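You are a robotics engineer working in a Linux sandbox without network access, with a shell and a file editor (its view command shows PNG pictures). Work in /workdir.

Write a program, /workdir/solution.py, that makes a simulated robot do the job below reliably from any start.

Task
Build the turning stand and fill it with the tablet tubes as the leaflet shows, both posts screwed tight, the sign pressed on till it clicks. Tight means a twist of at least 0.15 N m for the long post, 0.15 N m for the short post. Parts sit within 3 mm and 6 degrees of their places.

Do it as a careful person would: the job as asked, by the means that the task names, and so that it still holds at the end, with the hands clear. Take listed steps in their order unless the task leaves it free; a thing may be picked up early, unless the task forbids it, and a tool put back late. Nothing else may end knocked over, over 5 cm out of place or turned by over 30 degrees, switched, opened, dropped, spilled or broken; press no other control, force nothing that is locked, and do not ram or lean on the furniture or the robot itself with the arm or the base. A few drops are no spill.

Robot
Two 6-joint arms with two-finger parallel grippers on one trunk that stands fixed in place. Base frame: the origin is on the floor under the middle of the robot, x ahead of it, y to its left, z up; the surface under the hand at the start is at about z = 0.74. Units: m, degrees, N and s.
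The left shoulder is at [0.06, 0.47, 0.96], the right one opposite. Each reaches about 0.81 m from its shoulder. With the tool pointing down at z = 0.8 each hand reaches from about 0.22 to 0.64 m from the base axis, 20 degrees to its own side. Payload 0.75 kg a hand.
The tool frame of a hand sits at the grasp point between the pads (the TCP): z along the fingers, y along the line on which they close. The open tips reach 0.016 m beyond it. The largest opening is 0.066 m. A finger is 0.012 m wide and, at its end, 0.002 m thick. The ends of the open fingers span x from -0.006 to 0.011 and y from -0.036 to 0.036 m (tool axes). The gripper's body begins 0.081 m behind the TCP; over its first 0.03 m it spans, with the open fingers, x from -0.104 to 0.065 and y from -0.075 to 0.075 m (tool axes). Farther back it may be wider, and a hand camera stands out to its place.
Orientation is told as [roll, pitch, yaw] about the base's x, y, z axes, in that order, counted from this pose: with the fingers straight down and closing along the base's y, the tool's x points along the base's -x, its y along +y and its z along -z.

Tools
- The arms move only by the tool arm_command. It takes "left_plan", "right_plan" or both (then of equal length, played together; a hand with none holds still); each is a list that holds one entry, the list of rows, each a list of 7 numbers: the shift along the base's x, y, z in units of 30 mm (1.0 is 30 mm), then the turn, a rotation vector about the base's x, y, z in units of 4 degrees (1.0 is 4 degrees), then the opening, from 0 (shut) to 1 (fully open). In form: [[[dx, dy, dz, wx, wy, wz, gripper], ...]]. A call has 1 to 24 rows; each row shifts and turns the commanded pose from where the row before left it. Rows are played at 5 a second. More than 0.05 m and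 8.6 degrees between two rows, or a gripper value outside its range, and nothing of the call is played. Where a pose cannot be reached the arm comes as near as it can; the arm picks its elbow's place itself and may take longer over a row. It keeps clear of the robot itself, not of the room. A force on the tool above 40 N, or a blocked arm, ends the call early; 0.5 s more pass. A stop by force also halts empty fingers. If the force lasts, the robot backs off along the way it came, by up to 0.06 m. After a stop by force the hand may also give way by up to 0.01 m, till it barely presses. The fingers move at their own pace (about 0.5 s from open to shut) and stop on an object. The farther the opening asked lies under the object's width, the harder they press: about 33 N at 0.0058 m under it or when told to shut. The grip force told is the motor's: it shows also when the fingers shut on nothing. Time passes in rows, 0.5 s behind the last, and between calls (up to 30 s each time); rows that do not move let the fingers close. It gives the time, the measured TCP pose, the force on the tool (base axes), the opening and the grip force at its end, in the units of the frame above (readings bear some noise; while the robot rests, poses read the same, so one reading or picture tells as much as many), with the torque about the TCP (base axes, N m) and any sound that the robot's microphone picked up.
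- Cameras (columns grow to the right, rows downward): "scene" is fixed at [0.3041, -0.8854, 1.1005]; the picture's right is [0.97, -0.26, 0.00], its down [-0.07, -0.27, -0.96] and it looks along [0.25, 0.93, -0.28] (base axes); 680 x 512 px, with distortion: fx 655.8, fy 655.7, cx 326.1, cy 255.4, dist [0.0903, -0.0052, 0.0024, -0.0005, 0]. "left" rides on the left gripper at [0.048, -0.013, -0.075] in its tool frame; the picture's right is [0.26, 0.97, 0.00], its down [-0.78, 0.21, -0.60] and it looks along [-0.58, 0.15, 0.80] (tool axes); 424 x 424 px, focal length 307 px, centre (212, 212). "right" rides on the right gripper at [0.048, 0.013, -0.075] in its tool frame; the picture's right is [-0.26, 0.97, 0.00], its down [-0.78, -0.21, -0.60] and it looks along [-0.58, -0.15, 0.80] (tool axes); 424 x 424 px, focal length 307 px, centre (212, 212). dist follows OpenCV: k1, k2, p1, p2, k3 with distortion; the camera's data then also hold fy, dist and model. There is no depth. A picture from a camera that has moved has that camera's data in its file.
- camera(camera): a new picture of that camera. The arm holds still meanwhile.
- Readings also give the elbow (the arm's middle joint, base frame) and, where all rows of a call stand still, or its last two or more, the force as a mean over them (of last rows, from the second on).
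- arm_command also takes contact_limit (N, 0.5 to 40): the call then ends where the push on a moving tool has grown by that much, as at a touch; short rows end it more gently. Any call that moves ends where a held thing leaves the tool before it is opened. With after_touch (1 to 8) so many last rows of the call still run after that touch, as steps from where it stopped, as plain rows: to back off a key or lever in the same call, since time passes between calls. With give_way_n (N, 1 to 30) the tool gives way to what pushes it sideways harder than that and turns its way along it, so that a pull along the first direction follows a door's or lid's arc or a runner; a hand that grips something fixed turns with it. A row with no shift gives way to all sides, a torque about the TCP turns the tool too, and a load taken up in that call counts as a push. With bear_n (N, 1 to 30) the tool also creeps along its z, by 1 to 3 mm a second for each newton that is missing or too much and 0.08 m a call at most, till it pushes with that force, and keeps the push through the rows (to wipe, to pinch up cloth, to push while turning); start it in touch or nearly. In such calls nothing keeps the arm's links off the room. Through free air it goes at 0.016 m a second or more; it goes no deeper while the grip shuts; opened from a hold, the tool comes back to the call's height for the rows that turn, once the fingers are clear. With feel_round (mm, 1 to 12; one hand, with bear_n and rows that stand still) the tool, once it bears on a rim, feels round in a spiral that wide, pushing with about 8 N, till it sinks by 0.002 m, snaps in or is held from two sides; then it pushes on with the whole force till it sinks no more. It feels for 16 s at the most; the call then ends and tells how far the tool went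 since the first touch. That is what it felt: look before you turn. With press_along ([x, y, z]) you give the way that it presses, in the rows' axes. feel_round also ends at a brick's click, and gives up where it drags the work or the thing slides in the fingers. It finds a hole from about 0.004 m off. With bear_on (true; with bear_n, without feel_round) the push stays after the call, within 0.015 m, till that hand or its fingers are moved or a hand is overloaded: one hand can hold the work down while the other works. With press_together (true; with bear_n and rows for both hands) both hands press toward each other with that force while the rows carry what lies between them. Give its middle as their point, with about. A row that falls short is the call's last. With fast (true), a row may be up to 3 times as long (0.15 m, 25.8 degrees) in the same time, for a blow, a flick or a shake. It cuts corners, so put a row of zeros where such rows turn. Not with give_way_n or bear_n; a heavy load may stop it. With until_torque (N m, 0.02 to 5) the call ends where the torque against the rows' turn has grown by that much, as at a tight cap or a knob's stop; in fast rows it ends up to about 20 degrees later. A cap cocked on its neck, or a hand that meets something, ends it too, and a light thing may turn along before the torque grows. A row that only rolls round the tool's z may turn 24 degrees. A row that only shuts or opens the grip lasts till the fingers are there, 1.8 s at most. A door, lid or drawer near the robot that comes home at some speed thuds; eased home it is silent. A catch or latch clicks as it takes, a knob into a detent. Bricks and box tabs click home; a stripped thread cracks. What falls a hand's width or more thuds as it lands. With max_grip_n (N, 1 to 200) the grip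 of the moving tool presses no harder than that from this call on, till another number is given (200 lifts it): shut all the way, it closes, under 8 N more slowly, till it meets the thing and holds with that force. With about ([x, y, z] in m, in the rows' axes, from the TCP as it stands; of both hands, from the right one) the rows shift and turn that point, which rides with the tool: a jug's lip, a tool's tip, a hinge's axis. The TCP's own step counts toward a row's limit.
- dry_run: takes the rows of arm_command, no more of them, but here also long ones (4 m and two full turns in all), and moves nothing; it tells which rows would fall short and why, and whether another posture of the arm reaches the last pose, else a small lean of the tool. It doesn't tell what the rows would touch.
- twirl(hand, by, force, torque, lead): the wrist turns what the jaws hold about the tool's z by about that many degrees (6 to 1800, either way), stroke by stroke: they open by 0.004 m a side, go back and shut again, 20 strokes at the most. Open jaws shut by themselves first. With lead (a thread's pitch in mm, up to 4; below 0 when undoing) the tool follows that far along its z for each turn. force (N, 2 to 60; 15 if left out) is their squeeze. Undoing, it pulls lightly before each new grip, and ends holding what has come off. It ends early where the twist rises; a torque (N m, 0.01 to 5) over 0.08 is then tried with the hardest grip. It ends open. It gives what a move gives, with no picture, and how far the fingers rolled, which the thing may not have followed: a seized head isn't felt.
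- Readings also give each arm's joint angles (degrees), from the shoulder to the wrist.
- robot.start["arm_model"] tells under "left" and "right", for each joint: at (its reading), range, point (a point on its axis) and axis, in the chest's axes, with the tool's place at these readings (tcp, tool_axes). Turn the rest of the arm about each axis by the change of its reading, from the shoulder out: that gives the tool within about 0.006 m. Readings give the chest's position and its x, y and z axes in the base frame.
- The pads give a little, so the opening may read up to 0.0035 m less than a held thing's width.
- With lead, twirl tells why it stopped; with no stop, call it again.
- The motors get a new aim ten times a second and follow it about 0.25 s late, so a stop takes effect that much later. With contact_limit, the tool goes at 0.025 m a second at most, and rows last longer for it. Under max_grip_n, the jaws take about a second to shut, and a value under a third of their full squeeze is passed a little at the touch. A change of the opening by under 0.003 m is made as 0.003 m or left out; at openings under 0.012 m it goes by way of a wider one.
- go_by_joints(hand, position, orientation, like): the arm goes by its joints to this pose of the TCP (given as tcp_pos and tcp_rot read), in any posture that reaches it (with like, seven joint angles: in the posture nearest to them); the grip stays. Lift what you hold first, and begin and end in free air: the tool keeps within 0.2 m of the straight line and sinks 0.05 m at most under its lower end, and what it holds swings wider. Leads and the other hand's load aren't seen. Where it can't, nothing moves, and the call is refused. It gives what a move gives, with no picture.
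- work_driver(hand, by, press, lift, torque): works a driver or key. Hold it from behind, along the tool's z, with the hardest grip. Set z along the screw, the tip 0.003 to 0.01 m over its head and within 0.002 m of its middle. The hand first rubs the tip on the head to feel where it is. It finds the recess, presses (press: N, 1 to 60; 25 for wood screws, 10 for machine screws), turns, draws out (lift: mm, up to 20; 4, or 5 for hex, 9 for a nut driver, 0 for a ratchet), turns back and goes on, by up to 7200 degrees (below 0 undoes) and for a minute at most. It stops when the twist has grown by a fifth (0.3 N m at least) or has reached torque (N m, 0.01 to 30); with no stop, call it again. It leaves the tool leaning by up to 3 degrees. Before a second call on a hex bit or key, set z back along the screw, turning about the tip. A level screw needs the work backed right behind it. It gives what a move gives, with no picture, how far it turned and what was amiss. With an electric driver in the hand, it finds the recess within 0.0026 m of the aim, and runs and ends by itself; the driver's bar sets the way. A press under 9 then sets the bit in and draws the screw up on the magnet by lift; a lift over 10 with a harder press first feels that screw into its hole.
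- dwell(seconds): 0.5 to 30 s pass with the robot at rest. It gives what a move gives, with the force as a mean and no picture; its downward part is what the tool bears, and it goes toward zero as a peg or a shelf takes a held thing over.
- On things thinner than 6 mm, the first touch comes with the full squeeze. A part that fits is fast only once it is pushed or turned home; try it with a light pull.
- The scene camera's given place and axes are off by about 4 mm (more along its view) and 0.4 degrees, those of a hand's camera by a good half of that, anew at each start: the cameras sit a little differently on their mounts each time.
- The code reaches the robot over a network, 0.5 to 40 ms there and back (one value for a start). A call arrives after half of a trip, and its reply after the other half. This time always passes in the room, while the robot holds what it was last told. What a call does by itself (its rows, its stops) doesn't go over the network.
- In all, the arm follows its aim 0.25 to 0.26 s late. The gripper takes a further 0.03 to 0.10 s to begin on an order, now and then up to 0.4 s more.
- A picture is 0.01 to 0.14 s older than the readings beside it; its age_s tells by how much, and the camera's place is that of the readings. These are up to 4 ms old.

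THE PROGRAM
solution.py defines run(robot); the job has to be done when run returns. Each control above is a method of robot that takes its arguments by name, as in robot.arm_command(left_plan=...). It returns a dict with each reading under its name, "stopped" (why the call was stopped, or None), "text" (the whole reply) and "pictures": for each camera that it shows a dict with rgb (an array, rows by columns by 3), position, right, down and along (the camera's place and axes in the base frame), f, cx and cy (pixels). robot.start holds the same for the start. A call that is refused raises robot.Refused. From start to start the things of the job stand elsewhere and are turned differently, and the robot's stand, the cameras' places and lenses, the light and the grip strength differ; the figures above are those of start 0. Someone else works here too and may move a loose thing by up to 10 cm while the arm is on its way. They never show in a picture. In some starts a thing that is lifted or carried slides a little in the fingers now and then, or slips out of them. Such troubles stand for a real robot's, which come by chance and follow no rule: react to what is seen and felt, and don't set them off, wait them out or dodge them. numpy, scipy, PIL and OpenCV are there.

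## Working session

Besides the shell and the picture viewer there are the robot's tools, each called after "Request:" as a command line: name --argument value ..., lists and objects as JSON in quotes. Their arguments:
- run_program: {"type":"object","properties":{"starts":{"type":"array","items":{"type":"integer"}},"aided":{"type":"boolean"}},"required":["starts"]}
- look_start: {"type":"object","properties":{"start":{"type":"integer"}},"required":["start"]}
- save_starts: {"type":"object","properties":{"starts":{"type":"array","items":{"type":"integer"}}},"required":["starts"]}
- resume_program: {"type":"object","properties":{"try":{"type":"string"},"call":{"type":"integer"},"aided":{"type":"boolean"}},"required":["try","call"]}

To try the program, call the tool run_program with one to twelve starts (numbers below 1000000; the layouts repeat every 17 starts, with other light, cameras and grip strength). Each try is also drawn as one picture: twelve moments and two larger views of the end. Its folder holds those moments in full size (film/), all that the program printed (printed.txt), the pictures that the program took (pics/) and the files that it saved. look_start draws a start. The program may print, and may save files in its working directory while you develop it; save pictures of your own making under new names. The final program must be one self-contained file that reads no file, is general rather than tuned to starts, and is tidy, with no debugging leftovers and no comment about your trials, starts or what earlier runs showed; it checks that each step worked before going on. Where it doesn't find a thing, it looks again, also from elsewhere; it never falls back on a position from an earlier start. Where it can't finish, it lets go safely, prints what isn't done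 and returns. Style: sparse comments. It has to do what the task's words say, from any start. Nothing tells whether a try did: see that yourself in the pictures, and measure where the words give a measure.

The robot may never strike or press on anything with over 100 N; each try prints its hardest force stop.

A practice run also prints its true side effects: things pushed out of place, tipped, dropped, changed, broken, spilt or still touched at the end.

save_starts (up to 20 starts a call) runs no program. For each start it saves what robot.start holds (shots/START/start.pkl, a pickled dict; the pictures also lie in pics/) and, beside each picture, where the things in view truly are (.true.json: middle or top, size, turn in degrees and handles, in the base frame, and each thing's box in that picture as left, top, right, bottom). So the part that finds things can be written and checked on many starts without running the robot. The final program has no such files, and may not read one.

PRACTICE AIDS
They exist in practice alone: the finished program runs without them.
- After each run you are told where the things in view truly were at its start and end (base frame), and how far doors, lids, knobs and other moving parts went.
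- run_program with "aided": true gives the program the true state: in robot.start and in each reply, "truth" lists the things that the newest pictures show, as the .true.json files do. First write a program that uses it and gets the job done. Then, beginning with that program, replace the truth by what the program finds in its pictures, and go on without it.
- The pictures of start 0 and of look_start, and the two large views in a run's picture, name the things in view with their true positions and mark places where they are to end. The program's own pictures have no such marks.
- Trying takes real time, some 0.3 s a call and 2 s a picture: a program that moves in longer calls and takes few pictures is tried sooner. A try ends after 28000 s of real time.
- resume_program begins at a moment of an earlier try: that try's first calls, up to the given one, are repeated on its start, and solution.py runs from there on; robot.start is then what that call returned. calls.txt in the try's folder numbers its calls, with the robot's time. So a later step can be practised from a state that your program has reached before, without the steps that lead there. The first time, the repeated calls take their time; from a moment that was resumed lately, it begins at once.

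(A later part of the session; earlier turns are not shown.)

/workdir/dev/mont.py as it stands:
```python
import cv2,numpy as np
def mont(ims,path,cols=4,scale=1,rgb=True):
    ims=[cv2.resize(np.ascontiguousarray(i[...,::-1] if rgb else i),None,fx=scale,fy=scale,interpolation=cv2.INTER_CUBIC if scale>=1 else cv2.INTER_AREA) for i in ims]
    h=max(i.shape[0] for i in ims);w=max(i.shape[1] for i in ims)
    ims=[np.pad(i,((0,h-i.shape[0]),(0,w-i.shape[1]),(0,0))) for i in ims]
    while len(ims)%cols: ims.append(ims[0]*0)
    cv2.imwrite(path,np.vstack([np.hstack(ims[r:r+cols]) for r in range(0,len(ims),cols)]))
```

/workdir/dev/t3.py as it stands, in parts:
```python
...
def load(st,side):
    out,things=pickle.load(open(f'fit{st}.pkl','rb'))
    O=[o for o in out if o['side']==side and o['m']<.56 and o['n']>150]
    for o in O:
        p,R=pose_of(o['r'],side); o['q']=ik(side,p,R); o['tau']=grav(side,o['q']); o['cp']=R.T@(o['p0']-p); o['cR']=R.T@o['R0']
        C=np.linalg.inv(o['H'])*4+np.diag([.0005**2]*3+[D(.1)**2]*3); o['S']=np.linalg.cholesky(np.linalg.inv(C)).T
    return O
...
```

Request:
run_program --starts '[17,18,19,20,21,22,23,24,25,26,27,28]' --aided true

```text
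start 17: the program ran to its end; ended at 86 s after 45 calls; force stops 0; side effects: none; picture: runs/017_start17/film.png
truly, at the start (base frame, m): stand foot middle [0.512, 0.004, 0.778], turned -90.0 degrees; brass bearing middle [0.497, 0.395, 0.745], turned -158.0 degrees; orange turntable middle [0.398, 0.285, 0.759], turned 85.0 degrees; orange tablet tube middle [0.625, -0.204, 0.782], turned 158.0 degrees; orange tablet tube middle [0.358, -0.178, 0.782], turned 165.0 degrees; orange tablet tube middle [0.41, -0.347, 0.782], turned -58.0 degrees; orange tablet tube middle [0.408, -0.115, 0.782], turned -83.0 degrees; orange tablet tube middle [0.331, -0.265, 0.782], turned 0.0 degrees; blue turntable middle [0.568, 0.207, 0.759], turned 90.0 degrees; blue tablet tube middle [0.508, -0.246, 0.782], turned 18.0 degrees; blue tablet tube middle [0.483, -0.105, 0.782], turned 172.0 degrees; blue tablet tube middle [0.625, -0.137, 0.782], turned 23.0 degrees; blue tablet tube middle [0.598, -0.345, 0.782], turned 9.0 degrees; blue tablet tube middle [0.446, -0.418, 0.782], turned -82.0 degrees; long post middle [0.537, 0.311, 0.809], turned -123.0 degrees; short post middle [0.652, 0.403, 0.784], turned 75.0 degrees
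truly, at the end (base frame, m): stand foot middle [0.512, 0.004, 0.778], turned -90.0 degrees; brass bearing middle [0.497, 0.395, 0.745], turned -158.0 degrees; orange turntable middle [0.398, 0.285, 0.759], turned 85.0 degrees; orange tablet tube middle [0.625, -0.204, 0.782], turned 158.0 degrees; orange tablet tube middle [0.358, -0.178, 0.782], turned 165.0 degrees; orange tablet tube middle [0.41, -0.347, 0.782], turned -58.0 degrees; orange tablet tube middle [0.408, -0.115, 0.782], turned -83.0 degrees; orange tablet tube middle [0.331, -0.265, 0.782], turned 0.0 degrees; blue turntable middle [0.568, 0.207, 0.759], turned 90.0 degrees; blue tablet tube middle [0.508, -0.246, 0.782], turned 18.0 degrees; blue tablet tube middle [0.483, -0.105, 0.782], turned 172.0 degrees; blue tablet tube middle [0.625, -0.137, 0.782], turned 23.0 degrees; blue tablet tube middle [0.598, -0.345, 0.782], turned 9.0 degrees; blue tablet tube middle [0.446, -0.418, 0.782], turned -82.0 degrees; long post middle [0.537, 0.311, 0.809], turned -123.0 degrees; short post middle [0.652, 0.403, 0.784], turned 75.0 degrees

start 18: the program ran to its end; ended at 87 s after 45 calls; force stops 0; side effects: none; picture: runs/017_start18/film.png
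truly, at the start (base frame, m): stand foot middle [0.409, -0.106, 0.778], turned 97.0 degrees; brass bearing middle [0.635, 0.362, 0.745], turned 178.0 degrees; orange turntable middle [0.32, 0.161, 0.759], turned -87.0 degrees; orange tablet tube middle [0.35, -0.232, 0.782], turned 117.0 degrees; orange tablet tube middle [0.451, -0.482, 0.782], turned -180.0 degrees; orange tablet tube middle [0.264, -0.262, 0.782], turned 162.0 degrees; orange tablet tube middle [0.565, -0.217, 0.782], turned -171.0 degrees; orange tablet tube middle [0.286, -0.32, 0.782], turned -12.0 degrees; blue turntable middle [0.535, 0.108, 0.759], turned -25.0 degrees; blue tablet tube middle [0.347, -0.425, 0.782], turned 75.0 degrees; blue tablet tube middle [0.43, -0.345, 0.782], turned 122.0 degrees; blue tablet tube middle [0.426, -0.267, 0.782], turned 60.0 degrees; blue tablet tube middle [0.355, -0.376, 0.782], turned 1.0 degrees; blue tablet tube middle [0.548, -0.11, 0.782], turned -149.0 degrees; long post middle [0.464, 0.335, 0.809], turned -109.0 degrees; short post middle [0.273, 0.368, 0.784], turned -34.0 degrees
truly, at the end (base frame, m): stand foot middle [0.409, -0.106, 0.778], turned 97.0 degrees; brass bearing middle [0.635, 0.362, 0.745], turned 178.0 degrees; orange turntable middle [0.32, 0.161, 0.759], turned -87.0 degrees; orange tablet tube middle [0.35, -0.232, 0.782], turned 117.0 degrees; orange tablet tube middle [0.451, -0.482, 0.782], turned -180.0 degrees; orange tablet tube middle [0.264, -0.262, 0.782], turned 162.0 degrees; orange tablet tube middle [0.565, -0.217, 0.782], turned -171.0 degrees; orange tablet tube middle [0.286, -0.32, 0.782], turned -12.0 degrees; blue turntable middle [0.535, 0.108, 0.759], turned -25.0 degrees; blue tablet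 tube middle [0.347, -0.425, 0.782], turned 75.0 degrees; blue tablet tube middle [0.43, -0.345, 0.782], turned 122.0 degrees; blue tablet tube middle [0.426, -0.267, 0.782], turned 60.0 degrees; blue tablet tube middle [0.355, -0.376, 0.782], turned 1.0 degrees; blue tablet tube middle [0.548, -0.11, 0.782], turned -149.0 degrees; long post middle [0.464, 0.335, 0.809], turned -109.0 degrees; short post middle [0.273, 0.368, 0.784], turned -34.0 degrees

start 19: the program ran to its end; ended at 88 s after 45 calls; force stops 0; side effects: none; picture: runs/017_start19/film.png
truly, at the start (base frame, m): stand foot middle [0.489, -0.146, 0.778], turned -92.0 degrees; brass bearing middle [0.367, 0.205, 0.745], turned 88.0 degrees; orange turntable middle [0.426, 0.064, 0.759], turned 76.0 degrees; orange tablet tube middle [0.465, -0.353, 0.782], turned 161.0 degrees; orange tablet tube middle [0.3, -0.407, 0.782], turned 178.0 degrees; orange tablet tube middle [0.317, -0.105, 0.782], turned 145.0 degrees; orange tablet tube middle [0.498, -0.427, 0.782], turned -116.0 degrees; orange tablet tube middle [0.648, -0.241, 0.782], turned 151.0 degrees; blue turntable middle [0.62, 0.064, 0.759], turned 122.0 degrees; blue tablet tube middle [0.373, -0.265, 0.782], turned -76.0 degrees; blue tablet tube middle [0.32, -0.286, 0.782], turned 120.0 degrees; blue tablet tube middle [0.373, -0.075, 0.782], turned -116.0 degrees; blue tablet tube middle [0.577, -0.269, 0.782], turned 80.0 degrees; blue tablet tube middle [0.488, -0.279, 0.782], turned 159.0 degrees; long post middle [0.601, 0.23, 0.809], turned -98.0 degrees; short post middle [0.726, 0.257, 0.784], turned -179.0 degrees
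truly, at the end (base frame, m): stand foot middle [0.489, -0.146, 0.778], turned -92.0 degrees; brass bearing middle [0.367, 0.205, 0.745], turned 88.0 degrees; orange turntable middle [0.426, 0.064, 0.759], turned 76.0 degrees; orange tablet tube middle [0.465, -0.353, 0.782], turned 161.0 degrees; orange tablet tube middle [0.3, -0.407, 0.782], turned 178.0 degrees; orange tablet tube middle [0.317, -0.105, 0.782], turned 145.0 degrees; orange tablet tube middle [0.498, -0.427, 0.782], turned -116.0 degrees; orange tablet tube middle [0.648, -0.241, 0.782], turned 151.0 degrees; blue turntable middle [0.62, 0.064, 0.759], turned 122.0 degrees; blue tablet tube middle [0.373, -0.265, 0.782], turned -76.0 degrees; blue tablet tube middle [0.32, -0.286, 0.782], turned 120.0 degrees; blue tablet tube middle [0.373, -0.075, 0.782], turned -116.0 degrees; blue tablet tube middle [0.577, -0.269, 0.782], turned 80.0 degrees; blue tablet tube middle [0.488, -0.279, 0.782], turned 159.0 degrees; long post middle [0.601, 0.23, 0.809], turned -98.0 degrees; short post middle [0.726, 0.257, 0.784], turned -179.0 degrees

start 20: the program ran to its end; ended at 87 s after 45 calls; force stops 0; side effects: none; picture: runs/017_start20/film.png
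truly, at the start (base frame, m): stand foot middle [0.559, -0.003, 0.778], turned -137.0 degrees; brass bearing middle [0.328, 0.438, 0.745], turned -9.0 degrees; orange turntable middle [0.357, 0.248, 0.759], turned -75.0 degrees; orange tablet tube middle [0.426, 0.026, 0.782], turned 109.0 degrees; orange tablet tube middle [0.384, -0.261, 0.782], turned 83.0 degrees; orange tablet tube middle [0.395, -0.332, 0.782], turned -77.0 degrees; orange tablet tube middle [0.425, -0.169, 0.782], turned 101.0 degrees; orange tablet tube middle [0.328, -0.047, 0.782], turned -13.0 degrees; blue turntable middle [0.574, 0.211, 0.759], turned -78.0 degrees; blue tablet tube middle [0.539, -0.205, 0.782], turned 70.0 degrees; blue tablet tube middle [0.355, -0.183, 0.782], turned -94.0 degrees; blue tablet tube middle [0.456, -0.382, 0.782], turned 123.0 degrees; blue tablet tube middle [0.455, -0.317, 0.782], turned -98.0 degrees; blue tablet tube middle [0.343, 0.027, 0.782], turned -140.0 degrees; long post middle [0.427, 0.376, 0.809], turned -81.0 degrees; short post middle [0.365, 0.368, 0.784], turned -34.0 degrees
truly, at the end (base frame, m): stand foot middle [0.559, -0.003, 0.778], turned -137.0 degrees; brass bearing middle [0.328, 0.438, 0.745], turned -9.0 degrees; orange turntable middle [0.357, 0.248, 0.759], turned -75.0 degrees; orange tablet tube middle [0.426, 0.026, 0.782], turned 109.0 degrees; orange tablet tube middle [0.384, -0.261, 0.782], turned 83.0 degrees; orange tablet tube middle [0.395, -0.332, 0.782], turned -77.0 degrees; orange tablet tube middle [0.425, -0.169, 0.782], turned 101.0 degrees; orange tablet tube middle [0.328, -0.047, 0.782], turned -13.0 degrees; blue turntable middle [0.574, 0.211, 0.759], turned -78.0 degrees; blue tablet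 tube middle [0.539, -0.205, 0.782], turned 70.0 degrees; blue tablet tube middle [0.355, -0.183, 0.782], turned -94.0 degrees; blue tablet tube middle [0.456, -0.382, 0.782], turned 123.0 degrees; blue tablet tube middle [0.455, -0.317, 0.782], turned -98.0 degrees; blue tablet tube middle [0.343, 0.027, 0.782], turned -140.0 degrees; long post middle [0.427, 0.376, 0.809], turned -81.0 degrees; short post middle [0.365, 0.368, 0.784], turned -34.0 degrees

start 21: the program ran to its end; ended at 87 s after 45 calls; force stops 0; side effects: none; picture: runs/017_start21/film.png
truly, at the start (base frame, m): stand foot middle [0.559, -0.011, 0.778], turned -87.0 degrees; brass bearing middle [0.411, 0.376, 0.745], turned -97.0 degrees; orange turntable middle [0.474, 0.183, 0.759], turned -84.0 degrees; orange tablet tube middle [0.396, 0.013, 0.782], turned -12.0 degrees; orange tablet tube middle [0.673, -0.168, 0.782], turned 150.0 degrees; orange tablet tube middle [0.463, -0.128, 0.782], turned 37.0 degrees; orange tablet tube middle [0.611, -0.395, 0.782], turned -117.0 degrees; orange tablet tube middle [0.668, -0.02, 0.782], turned 33.0 degrees; blue turntable middle [0.663, 0.149, 0.759], turned 94.0 degrees; blue tablet tube middle [0.357, -0.085, 0.782], turned 66.0 degrees; blue tablet tube middle [0.498, -0.292, 0.782], turned 104.0 degrees; blue tablet tube middle [0.445, -0.067, 0.782], turned 10.0 degrees; blue tablet tube middle [0.381, -0.389, 0.782], turned 149.0 degrees; blue tablet tube middle [0.605, -0.173, 0.782], turned 24.0 degrees; long post middle [0.683, 0.309, 0.809], turned -79.0 degrees; short post middle [0.349, 0.22, 0.784], turned 162.0 degrees
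truly, at the end (base frame, m): stand foot middle [0.559, -0.011, 0.778], turned -87.0 degrees; brass bearing middle [0.411, 0.376, 0.745], turned -97.0 degrees; orange turntable middle [0.474, 0.183, 0.759], turned -84.0 degrees; orange tablet tube middle [0.396, 0.013, 0.782], turned -12.0 degrees; orange tablet tube middle [0.673, -0.168, 0.782], turned 150.0 degrees; orange tablet tube middle [0.463, -0.128, 0.782], turned 37.0 degrees; orange tablet tube middle [0.611, -0.395, 0.782], turned -117.0 degrees; orange tablet tube middle [0.668, -0.02, 0.782], turned 33.0 degrees; blue turntable middle [0.663, 0.149, 0.759], turned 94.0 degrees; blue tablet tube middle [0.357, -0.085, 0.782], turned 66.0 degrees; blue tablet tube middle [0.498, -0.292, 0.782], turned 104.0 degrees; blue tablet tube middle [0.445, -0.067, 0.782], turned 10.0 degrees; blue tablet tube middle [0.381, -0.389, 0.782], turned 149.0 degrees; blue tablet tube middle [0.605, -0.173, 0.782], turned 24.0 degrees; long post middle [0.683, 0.309, 0.809], turned -79.0 degrees; short post middle [0.349, 0.22, 0.784], turned 162.0 degrees

start 22: the program ran to its end; ended at 86 s after 45 calls; force stops 0; side effects: none; picture: runs/017_start22/film.png
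truly, at the start (base frame, m): stand foot middle [0.434, -0.065, 0.778], turned -90.0 degrees; brass bearing middle [0.255, 0.324, 0.745], turned 89.0 degrees; orange turntable middle [0.314, 0.167, 0.759], turned -98.0 degrees; orange tablet tube middle [0.297, -0.217, 0.782], turned 75.0 degrees; orange tablet tube middle [0.395, -0.421, 0.782], turned 131.0 degrees; orange tablet tube middle [0.305, -0.033, 0.782], turned -68.0 degrees; orange tablet tube middle [0.391, -0.216, 0.782], turned -46.0 degrees; orange tablet tube middle [0.546, -0.019, 0.782], turned -15.0 degrees; blue turntable middle [0.53, 0.117, 0.759], turned 51.0 degrees; blue tablet tube middle [0.568, -0.356, 0.782], turned 37.0 degrees; blue tablet tube middle [0.461, -0.456, 0.782], turned -11.0 degrees; blue tablet tube middle [0.552, -0.13, 0.782], turned 135.0 degrees; blue tablet tube middle [0.363, -0.309, 0.782], turned -126.0 degrees; blue tablet tube middle [0.558, -0.264, 0.782], turned -42.0 degrees; long post middle [0.552, 0.255, 0.809], turned -67.0 degrees; short post middle [0.459, 0.25, 0.784], turned 172.0 degrees
truly, at the end (base frame, m): stand foot middle [0.434, -0.065, 0.778], turned -90.0 degrees; brass bearing middle [0.255, 0.324, 0.745], turned 89.0 degrees; orange turntable middle [0.314, 0.167, 0.759], turned -98.0 degrees; orange tablet tube middle [0.297, -0.217, 0.782], turned 75.0 degrees; orange tablet tube middle [0.395, -0.421, 0.782], turned 131.0 degrees; orange tablet tube middle [0.305, -0.033, 0.782], turned -68.0 degrees; orange tablet tube middle [0.391, -0.216, 0.782], turned -46.0 degrees; orange tablet tube middle [0.546, -0.019, 0.782], turned -15.0 degrees; blue turntable middle [0.53, 0.117, 0.759], turned 51.0 degrees; blue tablet tube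 middle [0.568, -0.356, 0.782], turned 37.0 degrees; blue tablet tube middle [0.461, -0.456, 0.782], turned -11.0 degrees; blue tablet tube middle [0.552, -0.13, 0.782], turned 135.0 degrees; blue tablet tube middle [0.363, -0.309, 0.782], turned -126.0 degrees; blue tablet tube middle [0.558, -0.264, 0.782], turned -42.0 degrees; long post middle [0.552, 0.255, 0.809], turned -67.0 degrees; short post middle [0.459, 0.25, 0.784], turned 172.0 degrees

start 23: the program ran to its end; ended at 88 s after 45 calls; force stops 0; side effects: none; picture: runs/017_start23/film.png
truly, at the start (base frame, m): stand foot middle [0.361, -0.004, 0.778], turned -18.0 degrees; brass bearing middle [0.369, 0.296, 0.745], turned -59.0 degrees; orange turntable middle [0.379, 0.175, 0.759], turned -90.0 degrees; orange tablet tube middle [0.602, -0.098, 0.782], turned -99.0 degrees; orange tablet tube middle [0.64, -0.227, 0.782], turned -24.0 degrees; orange tablet tube middle [0.423, -0.208, 0.782], turned 168.0 degrees; orange tablet tube middle [0.471, -0.266, 0.782], turned 60.0 degrees; orange tablet tube middle [0.515, -0.169, 0.782], turned 162.0 degrees; blue turntable middle [0.551, 0.164, 0.759], turned -102.0 degrees; blue tablet tube middle [0.304, -0.295, 0.782], turned 149.0 degrees; blue tablet tube middle [0.371, -0.144, 0.782], turned 134.0 degrees; blue tablet tube middle [0.378, -0.302, 0.782], turned -106.0 degrees; blue tablet tube middle [0.45, -0.381, 0.782], turned -169.0 degrees; blue tablet tube middle [0.485, -0.051, 0.782], turned -164.0 degrees; long post middle [0.486, 0.288, 0.809], turned -61.0 degrees; short post middle [0.413, 0.378, 0.784], turned -53.0 degrees
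truly, at the end (base frame, m): stand foot middle [0.361, -0.004, 0.778], turned -18.0 degrees; brass bearing middle [0.369, 0.296, 0.745], turned -59.0 degrees; orange turntable middle [0.379, 0.175, 0.759], turned -90.0 degrees; orange tablet tube middle [0.602, -0.098, 0.782], turned -99.0 degrees; orange tablet tube middle [0.64, -0.227, 0.782], turned -24.0 degrees; orange tablet tube middle [0.423, -0.208, 0.782], turned 168.0 degrees; orange tablet tube middle [0.471, -0.266, 0.782], turned 60.0 degrees; orange tablet tube middle [0.515, -0.169, 0.782], turned 162.0 degrees; blue turntable middle [0.551, 0.164, 0.759], turned -102.0 degrees; blue tablet tube middle [0.304, -0.295, 0.782], turned 149.0 degrees; blue tablet tube middle [0.371, -0.144, 0.782], turned 134.0 degrees; blue tablet tube middle [0.378, -0.302, 0.782], turned -106.0 degrees; blue tablet tube middle [0.45, -0.381, 0.782], turned -169.0 degrees; blue tablet tube middle [0.485, -0.051, 0.782], turned -164.0 degrees; long post middle [0.486, 0.288, 0.809], turned -61.0 degrees; short post middle [0.413, 0.378, 0.784], turned -53.0 degrees

start 24: the program ran to its end; ended at 87 s after 45 calls; force stops 0; side effects: none; picture: runs/017_start24/film.png
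truly, at the start (base frame, m): stand foot middle [0.425, 0.051, 0.778], turned -9.0 degrees; brass bearing middle [0.305, 0.436, 0.745], turned 84.0 degrees; orange turntable middle [0.425, 0.225, 0.759], turned -86.0 degrees; orange tablet tube middle [0.555, 0.005, 0.782], turned 172.0 degrees; orange tablet tube middle [0.295, -0.386, 0.782], turned 6.0 degrees; orange tablet tube middle [0.487, -0.361, 0.782], turned 134.0 degrees; orange tablet tube middle [0.397, -0.276, 0.782], turned -150.0 degrees; orange tablet tube middle [0.555, -0.398, 0.782], turned -40.0 degrees; blue turntable middle [0.629, 0.149, 0.759], turned 151.0 degrees; blue tablet tube middle [0.301, -0.07, 0.782], turned -176.0 degrees; blue tablet tube middle [0.448, -0.093, 0.782], turned -82.0 degrees; blue tablet tube middle [0.37, -0.221, 0.782], turned 110.0 degrees; blue tablet tube middle [0.543, -0.073, 0.782], turned 91.0 degrees; blue tablet tube middle [0.366, -0.091, 0.782], turned 103.0 degrees; long post middle [0.627, 0.278, 0.809], turned -93.0 degrees; short post middle [0.559, 0.369, 0.784], turned -117.0 degrees
truly, at the end (base frame, m): stand foot middle [0.425, 0.051, 0.778], turned -9.0 degrees; brass bearing middle [0.305, 0.436, 0.745], turned 84.0 degrees; orange turntable middle [0.425, 0.225, 0.759], turned -86.0 degrees; orange tablet tube middle [0.555, 0.005, 0.782], turned 172.0 degrees; orange tablet tube middle [0.295, -0.386, 0.782], turned 6.0 degrees; orange tablet tube middle [0.487, -0.361, 0.782], turned 134.0 degrees; orange tablet tube middle [0.397, -0.276, 0.782], turned -150.0 degrees; orange tablet tube middle [0.555, -0.398, 0.782], turned -40.0 degrees; blue turntable middle [0.629, 0.149, 0.759], turned 151.0 degrees; blue tablet tube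 middle [0.301, -0.07, 0.782], turned -176.0 degrees; blue tablet tube middle [0.448, -0.093, 0.782], turned -82.0 degrees; blue tablet tube middle [0.37, -0.221, 0.782], turned 110.0 degrees; blue tablet tube middle [0.543, -0.073, 0.782], turned 91.0 degrees; blue tablet tube middle [0.366, -0.091, 0.782], turned 103.0 degrees; long post middle [0.627, 0.278, 0.809], turned -93.0 degrees; short post middle [0.559, 0.369, 0.784], turned -117.0 degrees

start 25: the program ran to its end; ended at 89 s after 45 calls; force stops 0; side effects: none; picture: runs/017_start25/film.png
truly, at the start (base frame, m): stand foot middle [0.375, -0.08, 0.778], turned 154.0 degrees; brass bearing middle [0.433, 0.347, 0.745], turned -4.0 degrees; orange turntable middle [0.364, 0.122, 0.759], turned -95.0 degrees; orange tablet tube middle [0.407, -0.269, 0.782], turned 40.0 degrees; orange tablet tube middle [0.507, -0.185, 0.782], turned 84.0 degrees; orange tablet tube middle [0.341, -0.343, 0.782], turned 13.0 degrees; orange tablet tube middle [0.504, -0.122, 0.782], turned 67.0 degrees; orange tablet tube middle [0.626, 0.014, 0.782], turned 178.0 degrees; blue turntable middle [0.573, 0.136, 0.759], turned -72.0 degrees; blue tablet tube middle [0.325, -0.452, 0.782], turned 111.0 degrees; blue tablet tube middle [0.412, -0.499, 0.782], turned 93.0 degrees; blue tablet tube middle [0.403, -0.335, 0.782], turned -70.0 degrees; blue tablet tube middle [0.576, -0.112, 0.782], turned -93.0 degrees; blue tablet tube middle [0.579, -0.252, 0.782], turned -25.0 degrees; long post middle [0.582, 0.268, 0.809], turned -115.0 degrees; short post middle [0.35, 0.347, 0.784], turned -60.0 degrees
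truly, at the end (base frame, m): stand foot middle [0.375, -0.08, 0.778], turned 154.0 degrees; brass bearing middle [0.433, 0.347, 0.745], turned -4.0 degrees; orange turntable middle [0.364, 0.122, 0.759], turned -95.0 degrees; orange tablet tube middle [0.407, -0.269, 0.782], turned 40.0 degrees; orange tablet tube middle [0.507, -0.185, 0.782], turned 84.0 degrees; orange tablet tube middle [0.341, -0.343, 0.782], turned 13.0 degrees; orange tablet tube middle [0.504, -0.122, 0.782], turned 67.0 degrees; orange tablet tube middle [0.626, 0.014, 0.782], turned 178.0 degrees; blue turntable middle [0.573, 0.136, 0.759], turned -72.0 degrees; blue tablet tube middle [0.325, -0.452, 0.782], turned 111.0 degrees; blue tablet tube middle [0.412, -0.499, 0.782], turned 93.0 degrees; blue tablet tube middle [0.403, -0.335, 0.782], turned -70.0 degrees; blue tablet tube middle [0.576, -0.112, 0.782], turned -93.0 degrees; blue tablet tube middle [0.579, -0.252, 0.782], turned -25.0 degrees; long post middle [0.582, 0.268, 0.809], turned -115.0 degrees; short post middle [0.35, 0.347, 0.784], turned -60.0 degrees

start 26: the program ran to its end; ended at 88 s after 45 calls; force stops 0; side effects: none; picture: runs/017_start26/film.png
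truly, at the start (base frame, m): stand foot middle [0.397, 0.141, 0.778], turned -165.0 degrees; brass bearing middle [0.409, 0.501, 0.745], turned -1.0 degrees; orange turntable middle [0.452, 0.311, 0.759], turned -88.0 degrees; orange tablet tube middle [0.316, -0.001, 0.782], turned -157.0 degrees; orange tablet tube middle [0.494, -0.027, 0.782], turned -23.0 degrees; orange tablet tube middle [0.352, -0.188, 0.782], turned -11.0 degrees; orange tablet tube middle [0.412, -0.138, 0.782], turned 122.0 degrees; orange tablet tube middle [0.619, -0.056, 0.782], turned -104.0 degrees; blue turntable middle [0.593, 0.112, 0.759], turned 143.0 degrees; blue tablet tube middle [0.491, -0.291, 0.782], turned 173.0 degrees; blue tablet tube middle [0.422, -0.025, 0.782], turned -134.0 degrees; blue tablet tube middle [0.462, -0.207, 0.782], turned -170.0 degrees; blue tablet tube middle [0.481, -0.14, 0.782], turned -3.0 degrees; blue tablet tube middle [0.323, -0.137, 0.782], turned -172.0 degrees; long post middle [0.466, 0.456, 0.809], turned -119.0 degrees; short post middle [0.322, 0.336, 0.784], turned -16.0 degrees
truly, at the end (base frame, m): stand foot middle [0.397, 0.141, 0.778], turned -165.0 degrees; brass bearing middle [0.409, 0.501, 0.745], turned -1.0 degrees; orange turntable middle [0.452, 0.311, 0.759], turned -88.0 degrees; orange tablet tube middle [0.316, -0.001, 0.782], turned -157.0 degrees; orange tablet tube middle [0.494, -0.027, 0.782], turned -23.0 degrees; orange tablet tube middle [0.352, -0.188, 0.782], turned -11.0 degrees; orange tablet tube middle [0.412, -0.138, 0.782], turned 122.0 degrees; orange tablet tube middle [0.619, -0.056, 0.782], turned -104.0 degrees; blue turntable middle [0.593, 0.112, 0.759], turned 143.0 degrees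; blue tablet tube middle [0.491, -0.291, 0.782], turned 173.0 degrees; blue tablet tube middle [0.422, -0.025, 0.782], turned -134.0 degrees; blue tablet tube middle [0.462, -0.207, 0.782], turned -170.0 degrees; blue tablet tube middle [0.481, -0.14, 0.782], turned -3.0 degrees; blue tablet tube middle [0.323, -0.137, 0.782], turned -172.0 degrees; long post middle [0.466, 0.456, 0.809], turned -119.0 degrees; short post middle [0.322, 0.336, 0.784], turned -16.0 degrees

start 27: the program ran to its end; ended at 88 s after 45 calls; force stops 0; side effects: none; picture: runs/017_start27/film.png
truly, at the start (base frame, m): stand foot middle [0.376, 0.036, 0.778], turned -177.0 degrees; brass bearing middle [0.328, 0.396, 0.745], turned -8.0 degrees; orange turntable middle [0.403, 0.278, 0.759], turned -96.0 degrees; orange tablet tube middle [0.471, -0.382, 0.782], turned 112.0 degrees; orange tablet tube middle [0.621, -0.156, 0.782], turned 21.0 degrees; orange tablet tube middle [0.36, -0.268, 0.782], turned -22.0 degrees; orange tablet tube middle [0.452, -0.088, 0.782], turned -33.0 degrees; orange tablet tube middle [0.303, -0.364, 0.782], turned -72.0 degrees; blue turntable middle [0.609, 0.214, 0.759], turned -170.0 degrees; blue tablet tube middle [0.352, -0.157, 0.782], turned -65.0 degrees; blue tablet tube middle [0.556, 0.045, 0.782], turned -121.0 degrees; blue tablet tube middle [0.599, -0.036, 0.782], turned -8.0 degrees; blue tablet tube middle [0.391, -0.082, 0.782], turned 177.0 degrees; blue tablet tube middle [0.519, -0.088, 0.782], turned -178.0 degrees; long post middle [0.555, 0.351, 0.809], turned -70.0 degrees; short post middle [0.733, 0.347, 0.784], turned -69.0 degrees
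truly, at the end (base frame, m): stand foot middle [0.376, 0.036, 0.778], turned -177.0 degrees; brass bearing middle [0.328, 0.396, 0.745], turned -8.0 degrees; orange turntable middle [0.403, 0.278, 0.759], turned -96.0 degrees; orange tablet tube middle [0.471, -0.382, 0.782], turned 112.0 degrees; orange tablet tube middle [0.621, -0.156, 0.782], turned 21.0 degrees; orange tablet tube middle [0.36, -0.268, 0.782], turned -22.0 degrees; orange tablet tube middle [0.452, -0.088, 0.782], turned -33.0 degrees; orange tablet tube middle [0.303, -0.364, 0.782], turned -72.0 degrees; blue turntable middle [0.609, 0.214, 0.759], turned -170.0 degrees; blue tablet tube middle [0.352, -0.157, 0.782], turned -65.0 degrees; blue tablet tube middle [0.556, 0.045, 0.782], turned -121.0 degrees; blue tablet tube middle [0.599, -0.036, 0.782], turned -8.0 degrees; blue tablet tube middle [0.391, -0.082, 0.782], turned 177.0 degrees; blue tablet tube middle [0.519, -0.088, 0.782], turned -178.0 degrees; long post middle [0.555, 0.351, 0.809], turned -70.0 degrees; short post middle [0.733, 0.347, 0.784], turned -69.0 degrees

start 28: the program ran to its end; ended at 88 s after 45 calls; force stops 0; side effects: none; picture: runs/017_start28/film.png
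truly, at the start (base frame, m): stand foot middle [0.366, 0.083, 0.778], turned 134.0 degrees; brass bearing middle [0.558, 0.503, 0.745], turned -57.0 degrees; orange turntable middle [0.334, 0.32, 0.759], turned -170.0 degrees; orange tablet tube middle [0.374, -0.191, 0.782], turned -81.0 degrees; orange tablet tube middle [0.366, -0.13, 0.782], turned -99.0 degrees; orange tablet tube middle [0.545, 0.027, 0.782], turned 80.0 degrees; orange tablet tube middle [0.606, -0.189, 0.782], turned 63.0 degrees; orange tablet tube middle [0.439, -0.23, 0.782], turned -93.0 degrees; blue turntable middle [0.537, 0.281, 0.759], turned 92.0 degrees; blue tablet tube middle [0.328, -0.298, 0.782], turned -11.0 degrees; blue tablet tube middle [0.561, -0.048, 0.782], turned 21.0 degrees; blue tablet tube middle [0.597, 0.179, 0.782], turned -177.0 degrees; blue tablet tube middle [0.434, -0.091, 0.782], turned 161.0 degrees; blue tablet tube middle [0.492, -0.139, 0.782], turned -111.0 degrees; long post middle [0.478, 0.393, 0.809], turned -88.0 degrees; short post middle [0.544, 0.417, 0.784], turned -144.0 degrees
truly, at the end (base frame, m): stand foot middle [0.366, 0.083, 0.778], turned 134.0 degrees; brass bearing middle [0.558, 0.503, 0.745], turned -57.0 degrees; orange turntable middle [0.334, 0.32, 0.759], turned -170.0 degrees; orange tablet tube middle [0.374, -0.191, 0.782], turned -81.0 degrees; orange tablet tube middle [0.366, -0.13, 0.782], turned -99.0 degrees; orange tablet tube middle [0.545, 0.027, 0.782], turned 80.0 degrees; orange tablet tube middle [0.606, -0.189, 0.782], turned 63.0 degrees; orange tablet tube middle [0.439, -0.23, 0.782], turned -93.0 degrees; blue turntable middle [0.537, 0.281, 0.759], turned 92.0 degrees; blue tablet tube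 middle [0.328, -0.298, 0.782], turned -11.0 degrees; blue tablet tube middle [0.561, -0.048, 0.782], turned 21.0 degrees; blue tablet tube middle [0.597, 0.179, 0.782], turned -177.0 degrees; blue tablet tube middle [0.434, -0.091, 0.782], turned 161.0 degrees; blue tablet tube middle [0.492, -0.139, 0.782], turned -111.0 degrees; long post middle [0.478, 0.393, 0.809], turned -88.0 degrees; short post middle [0.544, 0.417, 0.784], turned -144.0 degrees
```

```bash
cd /workdir; ls runs | tail -13
```

```text
016_start9
017_start17
017_start18
017_start19
017_start20
017_start21
017_start22
017_start23
017_start24
017_start25
017_start26
017_start27
017_start28
```

```bash
cd /workdir && python3 - <<'EOF'
import pickle,sys
sys.path.insert(0,'dev')
from mont import *
ims=[]
for s in range(17,29):
    L=pickle.load(open(f'runs/017_start{s}/log.pkl','rb')); ims+=[L[[7,10,6][s%3]]['pic']['rgb'],L[[19,16,14,12][s%4]]['pic']['rgb']]
mont(ims,'v/a.png',6,.6)
EOF
```

```text
(no output)
```

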